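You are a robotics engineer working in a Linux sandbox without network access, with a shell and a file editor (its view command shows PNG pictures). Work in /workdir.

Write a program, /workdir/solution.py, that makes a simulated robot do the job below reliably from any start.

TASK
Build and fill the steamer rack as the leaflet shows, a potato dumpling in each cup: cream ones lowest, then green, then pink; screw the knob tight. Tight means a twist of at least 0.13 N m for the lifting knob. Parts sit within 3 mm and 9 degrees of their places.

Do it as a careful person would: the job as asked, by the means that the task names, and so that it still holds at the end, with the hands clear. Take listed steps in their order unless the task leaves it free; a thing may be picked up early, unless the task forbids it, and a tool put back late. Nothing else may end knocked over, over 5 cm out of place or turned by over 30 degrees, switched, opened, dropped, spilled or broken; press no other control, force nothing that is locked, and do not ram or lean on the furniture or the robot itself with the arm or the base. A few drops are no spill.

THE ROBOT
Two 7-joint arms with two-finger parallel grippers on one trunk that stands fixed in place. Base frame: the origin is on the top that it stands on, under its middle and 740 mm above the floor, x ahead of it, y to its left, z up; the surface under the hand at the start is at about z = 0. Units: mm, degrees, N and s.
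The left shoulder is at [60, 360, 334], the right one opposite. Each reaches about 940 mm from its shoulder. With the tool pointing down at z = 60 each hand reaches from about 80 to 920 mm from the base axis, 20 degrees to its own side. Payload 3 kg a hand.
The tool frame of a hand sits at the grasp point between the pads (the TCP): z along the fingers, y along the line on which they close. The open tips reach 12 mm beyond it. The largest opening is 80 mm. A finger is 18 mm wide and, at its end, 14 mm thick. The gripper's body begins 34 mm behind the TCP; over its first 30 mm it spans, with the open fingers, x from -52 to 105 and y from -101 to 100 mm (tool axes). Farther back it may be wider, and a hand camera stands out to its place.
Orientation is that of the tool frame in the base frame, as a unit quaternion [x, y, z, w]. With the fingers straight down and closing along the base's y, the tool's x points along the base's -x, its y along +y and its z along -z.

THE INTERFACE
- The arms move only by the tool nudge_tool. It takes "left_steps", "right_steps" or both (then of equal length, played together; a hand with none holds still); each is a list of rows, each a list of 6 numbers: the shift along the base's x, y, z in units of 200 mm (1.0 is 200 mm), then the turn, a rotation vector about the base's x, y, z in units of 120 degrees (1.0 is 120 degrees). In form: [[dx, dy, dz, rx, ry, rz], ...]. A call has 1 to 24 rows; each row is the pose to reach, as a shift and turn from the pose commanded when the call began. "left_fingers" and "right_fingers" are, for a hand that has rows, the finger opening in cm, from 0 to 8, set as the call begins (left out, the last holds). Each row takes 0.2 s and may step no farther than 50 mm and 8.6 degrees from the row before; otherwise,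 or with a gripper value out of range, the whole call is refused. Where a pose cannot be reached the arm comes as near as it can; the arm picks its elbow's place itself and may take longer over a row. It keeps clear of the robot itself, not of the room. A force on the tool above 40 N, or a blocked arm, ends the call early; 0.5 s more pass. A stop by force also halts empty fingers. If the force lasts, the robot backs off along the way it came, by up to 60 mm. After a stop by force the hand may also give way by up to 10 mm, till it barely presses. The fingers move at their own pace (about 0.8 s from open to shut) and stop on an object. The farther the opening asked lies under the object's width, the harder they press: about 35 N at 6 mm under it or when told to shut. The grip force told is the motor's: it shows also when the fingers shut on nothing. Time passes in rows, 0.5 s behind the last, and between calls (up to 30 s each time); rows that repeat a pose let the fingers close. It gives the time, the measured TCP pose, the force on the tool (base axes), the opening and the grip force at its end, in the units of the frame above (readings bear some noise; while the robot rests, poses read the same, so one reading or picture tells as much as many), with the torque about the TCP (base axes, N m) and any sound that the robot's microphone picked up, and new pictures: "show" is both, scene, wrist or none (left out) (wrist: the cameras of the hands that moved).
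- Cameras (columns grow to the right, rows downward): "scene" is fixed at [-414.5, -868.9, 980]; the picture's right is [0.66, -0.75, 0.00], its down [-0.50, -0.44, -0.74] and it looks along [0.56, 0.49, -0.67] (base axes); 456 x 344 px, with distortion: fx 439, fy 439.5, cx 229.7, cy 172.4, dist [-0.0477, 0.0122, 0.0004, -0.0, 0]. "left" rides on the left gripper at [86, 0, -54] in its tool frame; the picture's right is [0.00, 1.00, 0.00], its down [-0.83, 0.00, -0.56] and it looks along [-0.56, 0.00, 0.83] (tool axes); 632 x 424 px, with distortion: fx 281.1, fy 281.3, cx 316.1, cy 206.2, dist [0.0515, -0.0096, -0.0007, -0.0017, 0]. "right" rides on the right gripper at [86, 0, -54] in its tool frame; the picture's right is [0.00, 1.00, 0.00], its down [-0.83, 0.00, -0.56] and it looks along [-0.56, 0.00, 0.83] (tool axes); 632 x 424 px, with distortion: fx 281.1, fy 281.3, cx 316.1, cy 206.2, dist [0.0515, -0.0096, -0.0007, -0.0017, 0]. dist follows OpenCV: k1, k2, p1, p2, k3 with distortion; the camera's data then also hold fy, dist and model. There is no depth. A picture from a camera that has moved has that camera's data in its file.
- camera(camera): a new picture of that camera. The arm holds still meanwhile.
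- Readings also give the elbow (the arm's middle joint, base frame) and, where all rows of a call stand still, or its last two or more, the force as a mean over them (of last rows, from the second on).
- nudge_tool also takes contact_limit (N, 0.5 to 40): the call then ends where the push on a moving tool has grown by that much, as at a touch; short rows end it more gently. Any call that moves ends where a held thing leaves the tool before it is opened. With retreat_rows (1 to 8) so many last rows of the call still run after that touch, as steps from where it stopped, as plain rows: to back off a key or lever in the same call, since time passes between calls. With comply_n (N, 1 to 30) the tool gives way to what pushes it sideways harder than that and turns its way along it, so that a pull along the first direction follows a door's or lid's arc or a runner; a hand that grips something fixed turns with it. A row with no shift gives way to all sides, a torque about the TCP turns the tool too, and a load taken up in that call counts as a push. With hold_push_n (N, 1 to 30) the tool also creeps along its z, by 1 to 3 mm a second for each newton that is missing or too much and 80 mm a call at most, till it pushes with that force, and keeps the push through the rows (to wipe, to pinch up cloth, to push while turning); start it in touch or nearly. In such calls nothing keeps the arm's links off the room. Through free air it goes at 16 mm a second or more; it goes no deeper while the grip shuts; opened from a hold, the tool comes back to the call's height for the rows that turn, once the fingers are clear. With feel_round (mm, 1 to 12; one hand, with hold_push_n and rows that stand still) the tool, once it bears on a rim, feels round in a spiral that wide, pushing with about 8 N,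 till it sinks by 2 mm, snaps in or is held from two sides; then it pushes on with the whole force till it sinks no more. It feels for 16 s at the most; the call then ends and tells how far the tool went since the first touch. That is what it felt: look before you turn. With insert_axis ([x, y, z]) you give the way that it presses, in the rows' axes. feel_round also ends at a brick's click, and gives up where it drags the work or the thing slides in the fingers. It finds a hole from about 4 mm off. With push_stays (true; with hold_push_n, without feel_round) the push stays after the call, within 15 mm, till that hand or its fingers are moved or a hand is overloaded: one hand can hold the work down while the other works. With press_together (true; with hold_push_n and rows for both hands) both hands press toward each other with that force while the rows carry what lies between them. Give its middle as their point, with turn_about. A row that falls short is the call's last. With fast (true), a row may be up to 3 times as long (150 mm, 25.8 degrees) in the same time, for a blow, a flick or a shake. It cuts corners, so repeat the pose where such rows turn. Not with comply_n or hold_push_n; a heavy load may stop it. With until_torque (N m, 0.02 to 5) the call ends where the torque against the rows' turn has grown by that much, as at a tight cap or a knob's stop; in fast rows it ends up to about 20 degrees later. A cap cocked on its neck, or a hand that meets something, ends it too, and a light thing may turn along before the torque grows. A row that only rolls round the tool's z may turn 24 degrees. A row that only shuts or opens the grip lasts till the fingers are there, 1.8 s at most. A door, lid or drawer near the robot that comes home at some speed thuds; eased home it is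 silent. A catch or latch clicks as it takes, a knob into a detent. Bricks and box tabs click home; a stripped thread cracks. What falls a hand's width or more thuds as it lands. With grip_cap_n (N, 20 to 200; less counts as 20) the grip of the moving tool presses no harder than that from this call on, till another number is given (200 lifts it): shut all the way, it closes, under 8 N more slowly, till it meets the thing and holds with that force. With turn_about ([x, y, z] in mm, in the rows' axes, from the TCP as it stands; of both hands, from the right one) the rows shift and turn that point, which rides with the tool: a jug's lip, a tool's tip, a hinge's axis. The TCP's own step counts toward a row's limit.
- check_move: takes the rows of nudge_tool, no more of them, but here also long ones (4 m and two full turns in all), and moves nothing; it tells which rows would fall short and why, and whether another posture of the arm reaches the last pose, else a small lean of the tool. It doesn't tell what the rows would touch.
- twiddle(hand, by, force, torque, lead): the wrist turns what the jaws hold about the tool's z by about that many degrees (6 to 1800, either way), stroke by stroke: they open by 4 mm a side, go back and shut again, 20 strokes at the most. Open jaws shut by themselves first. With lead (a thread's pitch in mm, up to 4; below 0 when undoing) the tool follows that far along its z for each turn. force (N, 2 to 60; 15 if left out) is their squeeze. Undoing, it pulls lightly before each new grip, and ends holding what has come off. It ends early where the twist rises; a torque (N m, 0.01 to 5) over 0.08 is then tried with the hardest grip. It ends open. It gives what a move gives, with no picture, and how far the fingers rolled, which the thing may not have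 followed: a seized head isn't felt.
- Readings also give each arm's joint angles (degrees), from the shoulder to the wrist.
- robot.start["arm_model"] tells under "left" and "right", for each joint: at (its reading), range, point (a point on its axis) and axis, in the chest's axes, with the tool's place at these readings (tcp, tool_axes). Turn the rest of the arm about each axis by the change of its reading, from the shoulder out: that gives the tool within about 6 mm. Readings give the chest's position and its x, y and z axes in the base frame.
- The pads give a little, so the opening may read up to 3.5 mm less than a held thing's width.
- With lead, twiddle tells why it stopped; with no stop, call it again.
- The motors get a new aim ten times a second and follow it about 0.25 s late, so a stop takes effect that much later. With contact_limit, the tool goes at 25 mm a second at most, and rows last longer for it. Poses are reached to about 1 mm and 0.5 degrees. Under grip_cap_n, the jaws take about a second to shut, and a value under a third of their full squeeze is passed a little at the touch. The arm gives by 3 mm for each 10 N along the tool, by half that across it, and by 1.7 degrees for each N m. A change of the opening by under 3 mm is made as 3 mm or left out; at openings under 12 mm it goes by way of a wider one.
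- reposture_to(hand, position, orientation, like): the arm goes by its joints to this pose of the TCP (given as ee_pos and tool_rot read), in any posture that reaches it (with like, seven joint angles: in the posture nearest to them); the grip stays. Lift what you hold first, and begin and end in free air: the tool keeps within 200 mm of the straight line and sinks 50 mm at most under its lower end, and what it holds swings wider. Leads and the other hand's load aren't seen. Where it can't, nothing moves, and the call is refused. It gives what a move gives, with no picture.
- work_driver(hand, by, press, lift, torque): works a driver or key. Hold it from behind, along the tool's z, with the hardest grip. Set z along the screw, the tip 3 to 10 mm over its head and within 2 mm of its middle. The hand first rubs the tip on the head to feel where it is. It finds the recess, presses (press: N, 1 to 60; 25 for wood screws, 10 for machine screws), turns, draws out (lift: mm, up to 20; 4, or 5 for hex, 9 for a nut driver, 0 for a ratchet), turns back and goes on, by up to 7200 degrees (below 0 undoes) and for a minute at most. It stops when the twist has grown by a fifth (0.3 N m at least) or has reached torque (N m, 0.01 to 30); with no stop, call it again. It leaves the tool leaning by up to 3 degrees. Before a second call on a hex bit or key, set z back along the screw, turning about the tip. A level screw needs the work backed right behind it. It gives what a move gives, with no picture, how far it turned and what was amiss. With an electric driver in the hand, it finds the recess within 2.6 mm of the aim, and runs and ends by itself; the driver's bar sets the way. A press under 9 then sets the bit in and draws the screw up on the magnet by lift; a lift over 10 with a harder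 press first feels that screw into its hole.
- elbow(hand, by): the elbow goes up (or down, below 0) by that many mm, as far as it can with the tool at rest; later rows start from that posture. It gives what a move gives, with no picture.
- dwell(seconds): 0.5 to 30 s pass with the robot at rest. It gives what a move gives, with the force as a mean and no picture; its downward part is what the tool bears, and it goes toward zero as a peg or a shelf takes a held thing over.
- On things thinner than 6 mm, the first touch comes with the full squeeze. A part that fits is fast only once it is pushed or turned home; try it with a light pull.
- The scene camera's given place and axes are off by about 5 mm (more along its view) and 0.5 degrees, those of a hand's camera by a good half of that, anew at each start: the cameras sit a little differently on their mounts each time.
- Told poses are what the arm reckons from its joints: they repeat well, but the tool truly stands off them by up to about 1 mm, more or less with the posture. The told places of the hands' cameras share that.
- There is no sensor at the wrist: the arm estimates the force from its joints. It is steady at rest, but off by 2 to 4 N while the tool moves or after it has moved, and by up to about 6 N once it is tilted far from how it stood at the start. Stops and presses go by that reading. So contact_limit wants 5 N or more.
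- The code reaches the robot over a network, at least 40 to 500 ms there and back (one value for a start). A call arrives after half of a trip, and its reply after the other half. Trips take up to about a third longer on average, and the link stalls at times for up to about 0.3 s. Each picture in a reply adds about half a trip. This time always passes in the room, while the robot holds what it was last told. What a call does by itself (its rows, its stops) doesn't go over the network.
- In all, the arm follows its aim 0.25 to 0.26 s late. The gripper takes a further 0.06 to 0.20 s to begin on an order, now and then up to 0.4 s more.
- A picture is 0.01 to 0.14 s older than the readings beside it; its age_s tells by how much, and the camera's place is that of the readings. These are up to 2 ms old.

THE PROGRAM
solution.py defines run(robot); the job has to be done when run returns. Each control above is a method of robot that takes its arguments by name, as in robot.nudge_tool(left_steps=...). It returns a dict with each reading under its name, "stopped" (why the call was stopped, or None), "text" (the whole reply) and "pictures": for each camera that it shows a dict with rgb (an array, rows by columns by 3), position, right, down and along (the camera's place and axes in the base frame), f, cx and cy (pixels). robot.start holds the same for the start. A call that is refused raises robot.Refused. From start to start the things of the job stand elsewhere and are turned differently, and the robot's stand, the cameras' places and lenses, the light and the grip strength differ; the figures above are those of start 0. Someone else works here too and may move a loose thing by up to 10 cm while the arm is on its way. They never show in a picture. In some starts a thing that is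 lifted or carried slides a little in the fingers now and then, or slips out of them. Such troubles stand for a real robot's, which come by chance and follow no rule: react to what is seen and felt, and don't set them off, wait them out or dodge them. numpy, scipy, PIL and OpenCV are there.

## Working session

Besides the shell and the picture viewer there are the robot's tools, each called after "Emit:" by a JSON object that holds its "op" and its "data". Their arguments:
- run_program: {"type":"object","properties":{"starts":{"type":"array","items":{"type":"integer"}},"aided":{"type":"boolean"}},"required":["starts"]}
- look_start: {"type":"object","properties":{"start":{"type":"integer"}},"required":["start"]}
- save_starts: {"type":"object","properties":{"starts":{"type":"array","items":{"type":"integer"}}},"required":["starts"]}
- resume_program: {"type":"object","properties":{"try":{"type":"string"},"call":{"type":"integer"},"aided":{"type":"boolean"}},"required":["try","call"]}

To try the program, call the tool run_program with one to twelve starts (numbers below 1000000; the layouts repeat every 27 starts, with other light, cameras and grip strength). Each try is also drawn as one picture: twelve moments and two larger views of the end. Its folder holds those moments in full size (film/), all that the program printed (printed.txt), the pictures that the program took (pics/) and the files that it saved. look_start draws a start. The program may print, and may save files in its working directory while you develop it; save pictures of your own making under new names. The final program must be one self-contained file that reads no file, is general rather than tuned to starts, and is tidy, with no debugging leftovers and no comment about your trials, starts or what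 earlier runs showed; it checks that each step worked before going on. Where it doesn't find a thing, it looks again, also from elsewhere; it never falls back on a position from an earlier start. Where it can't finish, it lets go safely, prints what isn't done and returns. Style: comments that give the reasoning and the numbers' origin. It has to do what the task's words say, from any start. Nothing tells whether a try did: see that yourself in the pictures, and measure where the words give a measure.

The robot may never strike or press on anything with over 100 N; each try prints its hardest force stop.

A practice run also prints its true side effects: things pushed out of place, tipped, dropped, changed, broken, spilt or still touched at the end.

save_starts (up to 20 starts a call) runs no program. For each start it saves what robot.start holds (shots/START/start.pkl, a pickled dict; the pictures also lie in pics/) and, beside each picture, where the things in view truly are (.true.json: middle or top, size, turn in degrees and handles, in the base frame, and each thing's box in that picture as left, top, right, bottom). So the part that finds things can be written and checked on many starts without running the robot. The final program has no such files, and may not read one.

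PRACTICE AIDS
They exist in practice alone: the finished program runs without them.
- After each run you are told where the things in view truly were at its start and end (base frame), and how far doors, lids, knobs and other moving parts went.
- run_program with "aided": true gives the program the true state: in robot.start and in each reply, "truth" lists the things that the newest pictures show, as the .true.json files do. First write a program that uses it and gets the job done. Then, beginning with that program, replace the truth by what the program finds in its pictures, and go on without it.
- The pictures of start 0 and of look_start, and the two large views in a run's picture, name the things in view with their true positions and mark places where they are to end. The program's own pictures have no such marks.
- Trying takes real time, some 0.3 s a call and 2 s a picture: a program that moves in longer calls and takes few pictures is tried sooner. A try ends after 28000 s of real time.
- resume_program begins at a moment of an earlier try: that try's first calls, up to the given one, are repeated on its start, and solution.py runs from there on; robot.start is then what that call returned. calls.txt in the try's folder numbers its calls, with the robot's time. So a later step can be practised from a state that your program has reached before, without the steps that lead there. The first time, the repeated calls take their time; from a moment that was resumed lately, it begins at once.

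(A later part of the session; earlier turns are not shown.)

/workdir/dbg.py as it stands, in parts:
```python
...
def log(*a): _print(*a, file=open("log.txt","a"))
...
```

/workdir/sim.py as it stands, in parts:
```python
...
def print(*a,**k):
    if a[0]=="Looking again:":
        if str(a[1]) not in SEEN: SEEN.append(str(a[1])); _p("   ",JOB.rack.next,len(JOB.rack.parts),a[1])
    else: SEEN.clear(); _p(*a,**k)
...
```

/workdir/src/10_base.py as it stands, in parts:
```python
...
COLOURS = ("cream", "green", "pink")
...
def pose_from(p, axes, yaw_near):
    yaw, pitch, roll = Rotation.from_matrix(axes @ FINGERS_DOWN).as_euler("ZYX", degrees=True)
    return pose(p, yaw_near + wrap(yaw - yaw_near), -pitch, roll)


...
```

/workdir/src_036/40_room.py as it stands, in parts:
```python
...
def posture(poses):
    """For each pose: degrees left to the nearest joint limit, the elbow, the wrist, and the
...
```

View /workdir/v/a.png

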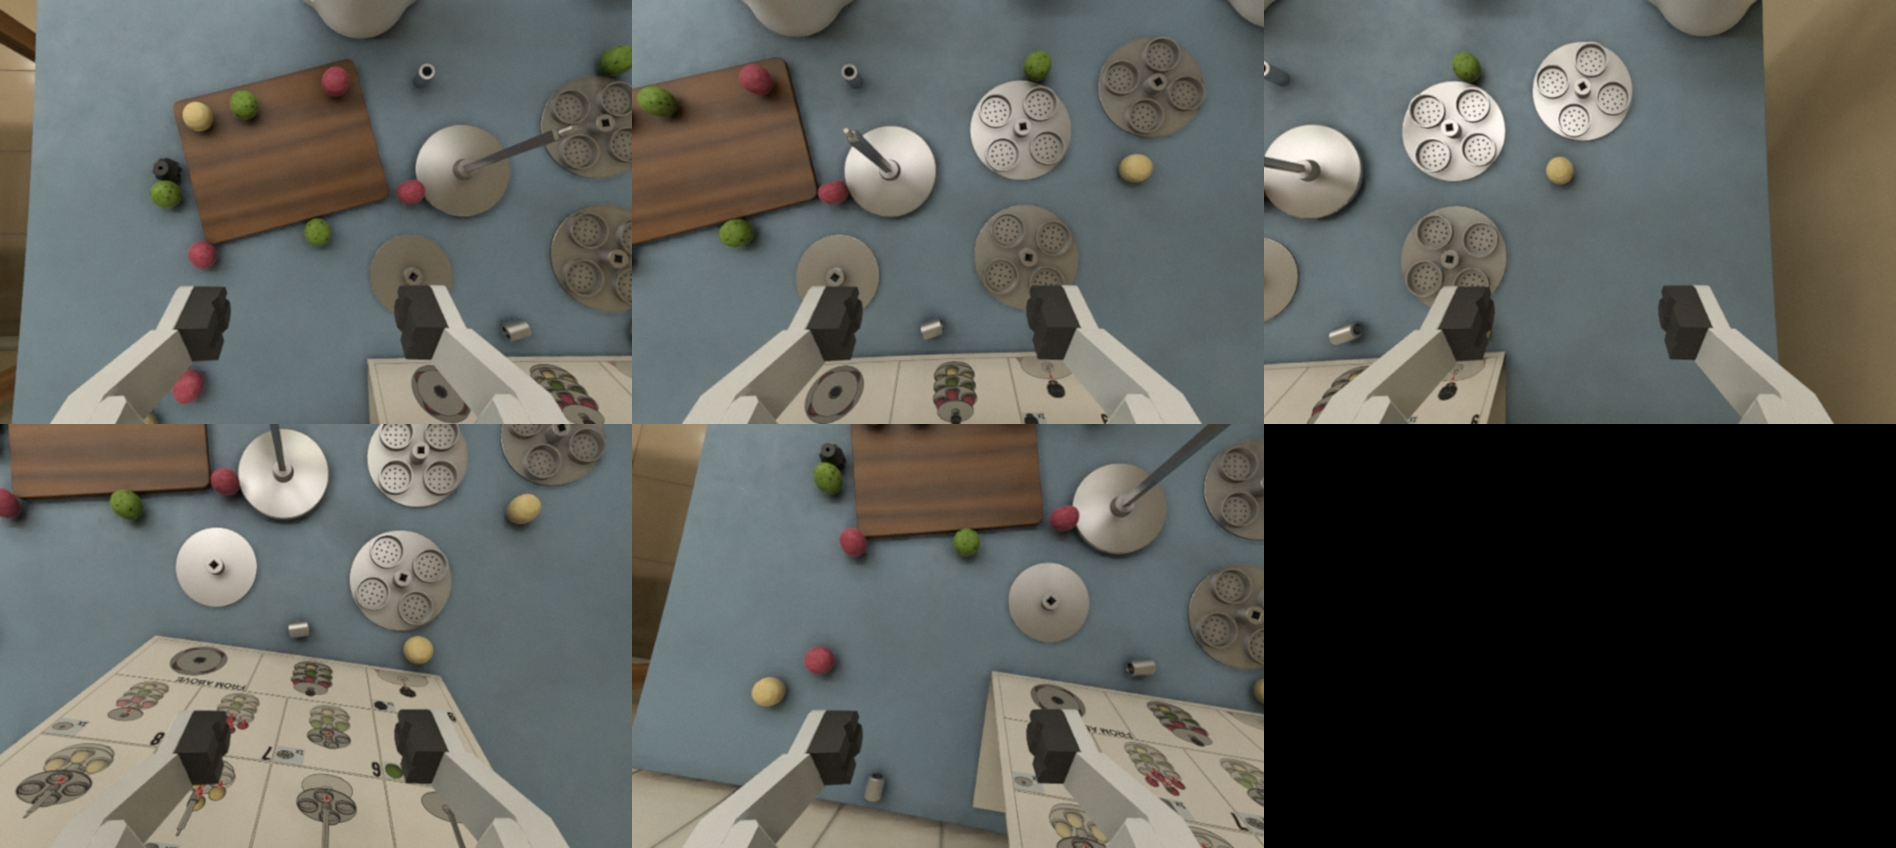

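```bash
cd /workdir && cat t25.py | head -30; cat > t57.py <<'EOF'
from dev import *
for run,calls in (('044_start59',(60,62,63,64,66,189,190)),('043_start113',(527,529,531,536,537,571,572,575,577))):
    A=np.loadtxt('runs/%s/arm.txt'%run)
    for r in A[np.isin(A[:,0],calls)]:
        q=pose_from(r[2:5],Rotation.from_quat(r[5:9]).as_matrix(),40); sp,e,w,s=posture(q[None])
        print(run[9:],int(r[0]),q[:5].round(),r[9:16].round(),'elbow',r[16:19].round(),'model',e[0].round(),'wrist',w[0].round(),sp.round(1))
EOF
python t57.py
```

```text
from dev import *
import re
AM=pickle.load(open('shots/0/start.pkl','rb'))['arm_model']['right']
def frames(q):
    """points and axes of the 7 joints in the base frame"""
    R=np.eye(3); t=np.zeros(3); P=[];A=[]
    for k in range(7):
        p=R@np.array(AM['point'][k])+t; a=R@np.array(AM['axis'][k]); P.append(p+[0,0,334]); A.append(a)
        Q=turned(a*(q[k]-AM['at'][k])); R=Q@R; t=Q@(t-p)+p
    return np.array(P),np.array(A),R@np.array(AM['tcp'])+t+[0,0,334],R@np.array(AM['tool_axes']).T
if __name__=='__main__':
  for f in sorted(glob.glob('runs/03[12]*/printed.txt')):
    run=os.path.dirname(f); 
    if not os.path.exists(run+'/arm.txt'): continue
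    a=np.loadtxt(run+'/arm.txt'); txt=open(f).read(); 
    marks=[(int(c),int(k)) for k,c in re.findall(r'^# (\d+) \w+ call (\d+)',txt,re.M)]
    for n,F in re.findall(r'! (\d+) \w+ [\d.]+ .*leant on something, up to (\d+)',txt):
        r=a[a[:,0]==int(n)][0]; k=max([k for c,k in marks if c<=int(n)]); st=pickle.load(open(run+'/state%02d.pkl'%k,'rb'))
        P,A,tcp,ax=frames(r[9:16]); q=pose_from(r[2:5],Rotation.from_quat(r[5:9]).as_matrix(),0); sp,el,wr,si=posture(q[None])
        top=at_height(st['rack']['post'],189); x5=np.cross(A[5],A[4])
        print(run[5:],n,F,q.round(),'wrist',P[5].round(),(wr[0]-P[5]).round(),'axis6',A[5],si[0],'post in link5',np.array([x5,A[5],A[4]])@(top-P[5]),len(st['rack']['parts']))
59 62 [ 342. -312.   64.   85.   -0.] [-103.   -4.  122.  173.   30.    6.  -95.] elbow [ 142. -314.  647.] model [ 106. -217.  624.] wrist [ 274. -255.  271.] [6.]
59 63 [ 339. -312.   49.   85.    1.] [-125.   -9.  151.  169.   61.    6. -120.] elbow [ 162. -284.  635.] model [ 147. -248.  628.] wrist [ 274. -254.  257.] [6.7]
59 64 [ 339. -311.   31.   85.   -0.] [-125.  -16.  154.  164.   80.    7. -134.] elbow [ 181. -250.  617.] model [ 212. -362.  623.] wrist [ 286. -381.  238.] [6.]
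59 66 [ 339. -311.   81.   85.   -0.] [ -54.  -11.   79.  173.   49.   14. -108.] elbow [ 100. -277.  647.] model [ 111. -557.  590.] wrist [ 297. -387.  288.] [4.4]
59 189 [ 339. -312.   49.   85.   -0.] [-116.  -10.  144.  169.   62.    7. -119.] elbow [ 158. -273.  633.] model [ 150. -255.  630.] wrist [ 271. -256.  256.] [6.2]
59 190 [ 340. -311.   30.   85.    0.] [-116.  -18.  146.  164.   84.   10. -138.] elbow [ 173. -234.  613.] model [ 215. -360.  622.] wrist [ 286. -383.  236.] [6.1]
113 527 [ 340. -312.  243.   90.   20.] [ 24. -48. -30. 173.  -2.  50. -85.] elbow [ -96. -474.  597.] model [ -72. -177.  570.] wrist [ 270. -332.  456.] [5.6]
113 531 [ 339. -311.   37.   90.   20.] [ -15.   10.   26.  165.   82.   15. -160.] elbow [ 194. -358.  632.] model [ 193. -352.  632.] wrist [ 309. -304.  260.] [9.4]
113 536 [ 339. -312.   21.   90.   20.] [ -15.   15.   26.  162.   87.   13. -167.] elbow [ 218. -365.  620.] model [ 225. -414.  611.] wrist [ 315. -303.  245.] [11.]
113 537 [ 339. -312.   56.   90.   20.] [ -14.    4.   26.  167.   76.   18. -152.] elbow [ 163. -349.  644.] model [ 164. -352.  644.] wrist [ 298. -309.  277.] [6.6]
113 571 [ 339. -310.   63.   70.   20.] [  23.    2.   -8.  168.   94.   17. -148.] elbow [ 151. -333.  646.] model [ 180. -460.  621.] wrist [ 297. -296.  283.] [6.6]
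113 572 [ 339. -312.   54.   70.   20.] [  23.    5.   -8.  166.  100.   17. -153.] elbow [ 165. -327.  641.] model [ 219. -433.  610.] wrist [ 265. -444.  220.] [6.5]
113 575 [ 339. -310.   21.   70.   20.] [  23.   14.   -9.  161.  111.   20. -165.] elbow [ 208. -309.  621.] model [ 266. -412.  582.] wrist [ 247. -426.  190.] [5.7]
113 577 [ 339. -311.   56.   70.   20.] [  23.    5.   -8.  166.  100.   17. -153.] elbow [ 163. -329.  642.] model [ 222. -425.  610.] wrist [ 264. -444.  220.] [6.3]
```

```bash
cd /workdir && cat > t58.py <<'EOF'
from dev import *
from collections import defaultdict
R=defaultdict(list)
for d in sorted(glob.glob('runs/04[23]_*')):
    A=np.loadtxt(d+'/arm.txt'); L=[l.split() for l in open(d+'/log.txt') if l.startswith('#')]
    for a,b in zip(L,L[1:]+[None]):
        m=A[(A[:,0]>int(a[4]))&(A[:,0]<=(int(b[4]) if b else 9999))]
        if len(m):
            r=m[m[:,14].argmin()]; q=pose_from(r[2:5],Rotation.from_quat(r[5:9]).as_matrix(),40)
            R[a[2] if a[2] not in COLOURS else 'dump'].append((r[14],abs(m[:,13]).max(),*q[:5],int(d[14:])))
for k,v in R.items():
    v=np.array(v); print(k,len(v),'q6 pct',np.percentile(v[:,0],[0,2,10,50]).round(),'q5 max',np.percentile(v[:,1],[50,90,98,100]).round())
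    for r in v[np.argsort(v[:,0])][:5]:
        if r[0]<35: print('    ',r.round())
EOF
python t58.py
```

```text
tray 112 q6 pct [-9. -7. 12. 58.] q5 max [ 31.  52.  87. 111.]
     [ -9.  59. 266.  -6.  22.  85.  12. 113.]
     [  -8.   78.  545. -299.   23.  -35.   24.  115.]
     [ -8.  53. 265.  -5.  23.  90.  12. 119.]
     [  -3.   39.  495. -255.   22.  -20.   12.  113.]
     [   1.   64.  496. -316.   23.  -30.   12.  122.]
tube 77 q6 pct [-33.  13.  40.  45.] q5 max [ 33.  75.  99. 129.]
     [ -33.  129.  339. -311.  156.   70.   20.  113.]
     [  13.   87.  339. -311.   22.   90.   20.  113.]
     [  13.   87.  339. -312.   21.   90.   20.  113.]
     [  17.  112.  339. -310.   63.   70.   20.  113.]
     [  34.   51.  262. -306.   23.   85.  -38.  109.]
dump 341 q6 pct [17. 26. 30. 36.] q5 max [36. 64. 68. 91.]
     [  17.   47.  389. -258.   53.  -70.  -15.  103.]
     [  18.   91.  302. -586.   34.   70.  -25.  101.]
     [  23.   70.  419. -312.   53.  -95.  -25.  127.]
     [  25.   18.  361. -548.   32.   -5.  -15.  102.]
     [  26.   62.  362. -249.   53.  -70.  -25.  111.]
lid 34 q6 pct [53. 54. 54. 55.] q5 max [32. 39. 41. 42.]
knob 61 q6 pct [-5. -3.  9. 39.] q5 max [32. 56. 95. 96.]
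     [ -5.  36. 247.  42.  24.  90.  12. 104.]
     [ -4.  42. 247.  39.  23. 100.  12. 103.]
     [ -2.  68. 343. -23.  22.  75.  12. 106.]
     [   3.   96.  244. -170.   53.  125.   -0.  115.]
     [  6.  28. 221. -15.  21.  95.  -0. 109.]
twist 19 q6 pct [36. 36. 36. 37.] q5 max [27. 31. 34. 35.]
```

```bash
cd /workdir; wc -l src/*.py; cat src/10_base.py src/20_view.py
```

```text
    96 src/10_base.py
   100 src/20_view.py
   557 src/30_find.py
   155 src/40_room.py
   186 src/50_hand.py
   131 src/60_parts.py
   826 src/70_job.py
  2051 total
"""Builds and fills the dumpling steamer as its leaflet shows.

The leaflet's order: foot; three times a tray, then a spacer tube and four dumplings
(cream, green, pink); lid; knob. The right arm does the work and finds everything
with its hand camera, which it first calibrates on the perforations of a tray.
The post is taller than the fingers are long, so the hand leans away from it and
can lower each part right down to its seat.

Units are mm, degrees and N. A pose is [x, y, z, yaw, pitch, roll] of the TCP. With
all angles 0 the fingers point down and the camera is on the side of -x; with a
negative pitch the hand leans away from the camera's side, which puts the camera on top.
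"""
from itertools import combinations, islice, permutations, product

import cv2
import numpy as np
from scipy.optimize import least_squares
from scipy.spatial import cKDTree
from scipy.spatial.transform import Rotation

# The parts, as measured in calibrated close-up pictures.
FOOT_R, FOOT_RIM, COLLAR_TOP = 68.0, 11.0, 24.0
POST_HALF, POST_SHOULDER, POST_TOP, STUD_FACE_R = 5.0, 174.0, 189.0, 2.0
TRAY_R, PLATE, HUB_R, HUB_TOP, HOLE_HALF = 76.0, 3.0, 12.5, 18.0, 5.5
CUP_AT, CUP_R, CUP_TOP, DOT_Z = 47.4, 25.0, 13.5, 3.3
TUBE_R, TUBE_BORE, TUBE_H = 11.25, 7.5, 28.0
LID_R, LID_TOP = 60.0, 12.0
KNOB_R, KNOB_H, NECK_R, KNOB_SEAT, THREAD_PITCH = 17.5, 28.0, 10.0, 175.6, 1.0
DUMPLING_R, DUMPLING_H, BOARD_TOP = 20.0, 29.0, 10.0
STOREY = HUB_TOP + TUBE_H
LID_RIM = COLLAR_TOP + 3 * STOREY + PLATE
COLOURS = ("cream", "green", "pink")
STACK = ["tray", "tube"] * 3 + ["lid", "knob"]

UP, TCP = np.array([0.0, 0.0, 1.0]), np.zeros(3)
FINGERS_DOWN = np.diag([-1.0, 1.0, -1.0])


class Trouble(Exception):
    """A step did not work out; the caller looks again and has another go."""


def heading(angle):
    """Level unit vector(s) at this angle from the base's x."""
    a = np.radians(angle)
    return np.stack([np.cos(a), np.sin(a), np.zeros_like(a)], -1)


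def bearing(v):
    return np.degrees(np.arctan2(v[..., 1], v[..., 0]))


def wrap(angle, period=360.0):
    return (angle + period / 2) % period - period / 2


def at_height(p, z):
    return np.array([p[0], p[1], z], float)


def apart(a, b):
    """Level distance."""
    return np.hypot(a[0] - b[0], a[1] - b[1])


def spin(yaw):
    return Rotation.from_euler("z", yaw, degrees=True).as_matrix()


def turned(vector):
    return Rotation.from_rotvec(vector, degrees=True).as_matrix()


def pose(p, yaw, pitch, roll=0.0):
    return np.array([p[0], p[1], p[2], yaw, pitch, roll], float)


def lifted(q, dz):
    return q + [0, 0, dz, 0, 0, 0]


def axes_of(q):
    """The tool's axes (columns) at the pose(s) q."""
    angles = np.asarray(q)[..., 3:6] * [1, -1, 1]
    return Rotation.from_euler("ZYX", angles, degrees=True).as_matrix() @ FINGERS_DOWN


def pose_from(p, axes, yaw_near):
    yaw, pitch, roll = Rotation.from_matrix(axes @ FINGERS_DOWN).as_euler("ZYX", degrees=True)
    return pose(p, yaw_near + wrap(yaw - yaw_near), -pitch, roll)


def ring(radius, z, count):
    return radius * heading(np.arange(count) * 360.0 / count) + z * UP


# ---------------------------------------------------------------- pictures

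def blur(image, sigma):
    return cv2.GaussianBlur(image, None, sigma)


def disc_kernel(diameter):
    size = int(diameter) // 2 * 2 + 1
    return cv2.getStructuringElement(cv2.MORPH_ELLIPSE, (size, size))


def look_up(image, uv, outside=np.nan):
    """The image's values at pixel positions of any shape."""
    flat = uv.reshape(-1, uv.shape[-2] if uv.ndim > 1 else 1, 2).astype(np.float32)
    values = cv2.remap(image, flat[..., 0], flat[..., 1], cv2.INTER_LINEAR,
                       borderValue=(outside,) * 3)
    return values.reshape(uv.shape[:-1] + image.shape[2:])


class View:
    """A hand camera's picture. The place told with it is off by a mm or two against the
    hand's readings, so the camera is placed by those, and corrected by its calibrated `mount`."""

    def __init__(self, picture, hand_pose, mount, opening):
        self.K = np.array([[picture["f"], 0, picture["cx"]],
                           [0, picture["fy"], picture["cy"]], [0, 0, 1]])
        self.dist = np.array(picture["dist"], float)
        self.tcp, self.tool_axes = hand_pose[:3], axes_of(hand_pose)
        self.remount(mount)
        # In logarithms, shade and colour cast are mere offsets.
        self.log = np.log(picture["rgb"].astype(np.float32) + 6)
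        self.grey = self.log.mean(2)
        # Blur leaves an edge in its place only in the plain values.
        self.light = picture["rgb"].astype(np.float32).mean(2)
        self.free = self._past_fingers(opening)

    def remount(self, mount):
        """Sets the camera at this place and rotation vector in the tool's frame."""
        self.eye = self.tcp + self.tool_axes @ mount[:3]
        self.axes = self.tool_axes @ turned(mount[3:])

    def project(self, points):
        c = (np.asarray(points, float) - self.eye) @ self.axes
        depth = np.maximum(c[..., 2], 1.0)
        x, y = np.clip(c[..., 0] / depth, -2, 2), np.clip(c[..., 1] / depth, -2, 2)
        k1, k2, p1, p2, k3 = self.dist
        r2 = x * x + y * y
        gain = 1 + r2 * (k1 + r2 * (k2 + r2 * k3))
        xd = x * gain + 2 * p1 * x * y + p2 * (r2 + 2 * x * x)
        yd = y * gain + p1 * (r2 + 2 * y * y) + 2 * p2 * x * y
        return np.stack([xd, yd], -1) * np.diag(self.K)[:2] + self.K[:2, 2]

    def rays(self, uv):
        """Unit directions of sight through these pixels."""
        n = cv2.undistortPoints(np.asarray(uv, float).reshape(-1, 1, 2), self.K, self.dist)[:, 0]
        d = np.column_stack([n, np.ones(len(n))]) @ self.axes.T
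        return d / np.linalg.norm(d, axis=1, keepdims=True)

    def on_level(self, uv, z):
        d = self.rays(uv)
        return self.eye + d * (z - self.eye[2]) / np.minimum(d[:, 2:], -1e-3)

    def sees(self, points):
        """Which of the points lie in the picture and not behind a finger."""
        return look_up(self.free, self.project(points), 0) > 0.99

    def frames(self, points):
        """Whether all the points lie within the picture's border."""
        return np.isfinite(look_up(self.grey, self.project(points))).all()

    def flat(self, image, centre, half, step, axes=np.eye(3)):
        """The image redrawn on a square of a plane, and the plane's point for each pixel."""
        a = np.arange(-half, half + step / 2, step)
        points = centre + a[:, None, None] * axes[:, 0] + a[None, :, None] * axes[:, 1]
        return look_up(image, self.project(points)), points

    def _past_fingers(self, opening):
        free = np.ones(self.grey.shape, np.float32)
        for low, high in finger_boxes(opening):
            corners = box_corners(low - 2, high + 2) @ self.tool_axes.T + self.tcp
            cv2.fillConvexPoly(free, cv2.convexHull(self.project(corners).astype(np.int32)), 0)
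        return free

    def tints(self, table):
        """Per pixel: warmth (red over blue) and greenness, both counted from the table's."""
        return tints_of(blur(self.log, 1.0)) - table


def tints_of(log):
    r, g, b = log[..., 0], log[..., 1], log[..., 2]
    return np.stack([r - b, g - (r + b) / 2], -1)


def table_tint(view):
    """The table's colour: the commonest one in a view from high above."""
    tints = tints_of(blur(view.log, 2.0))[view.free > 0][::7]
    bluer = tints[tints[:, 0] <= np.percentile(tints[:, 0], 55)]
    return np.median(bluer, axis=0)
```

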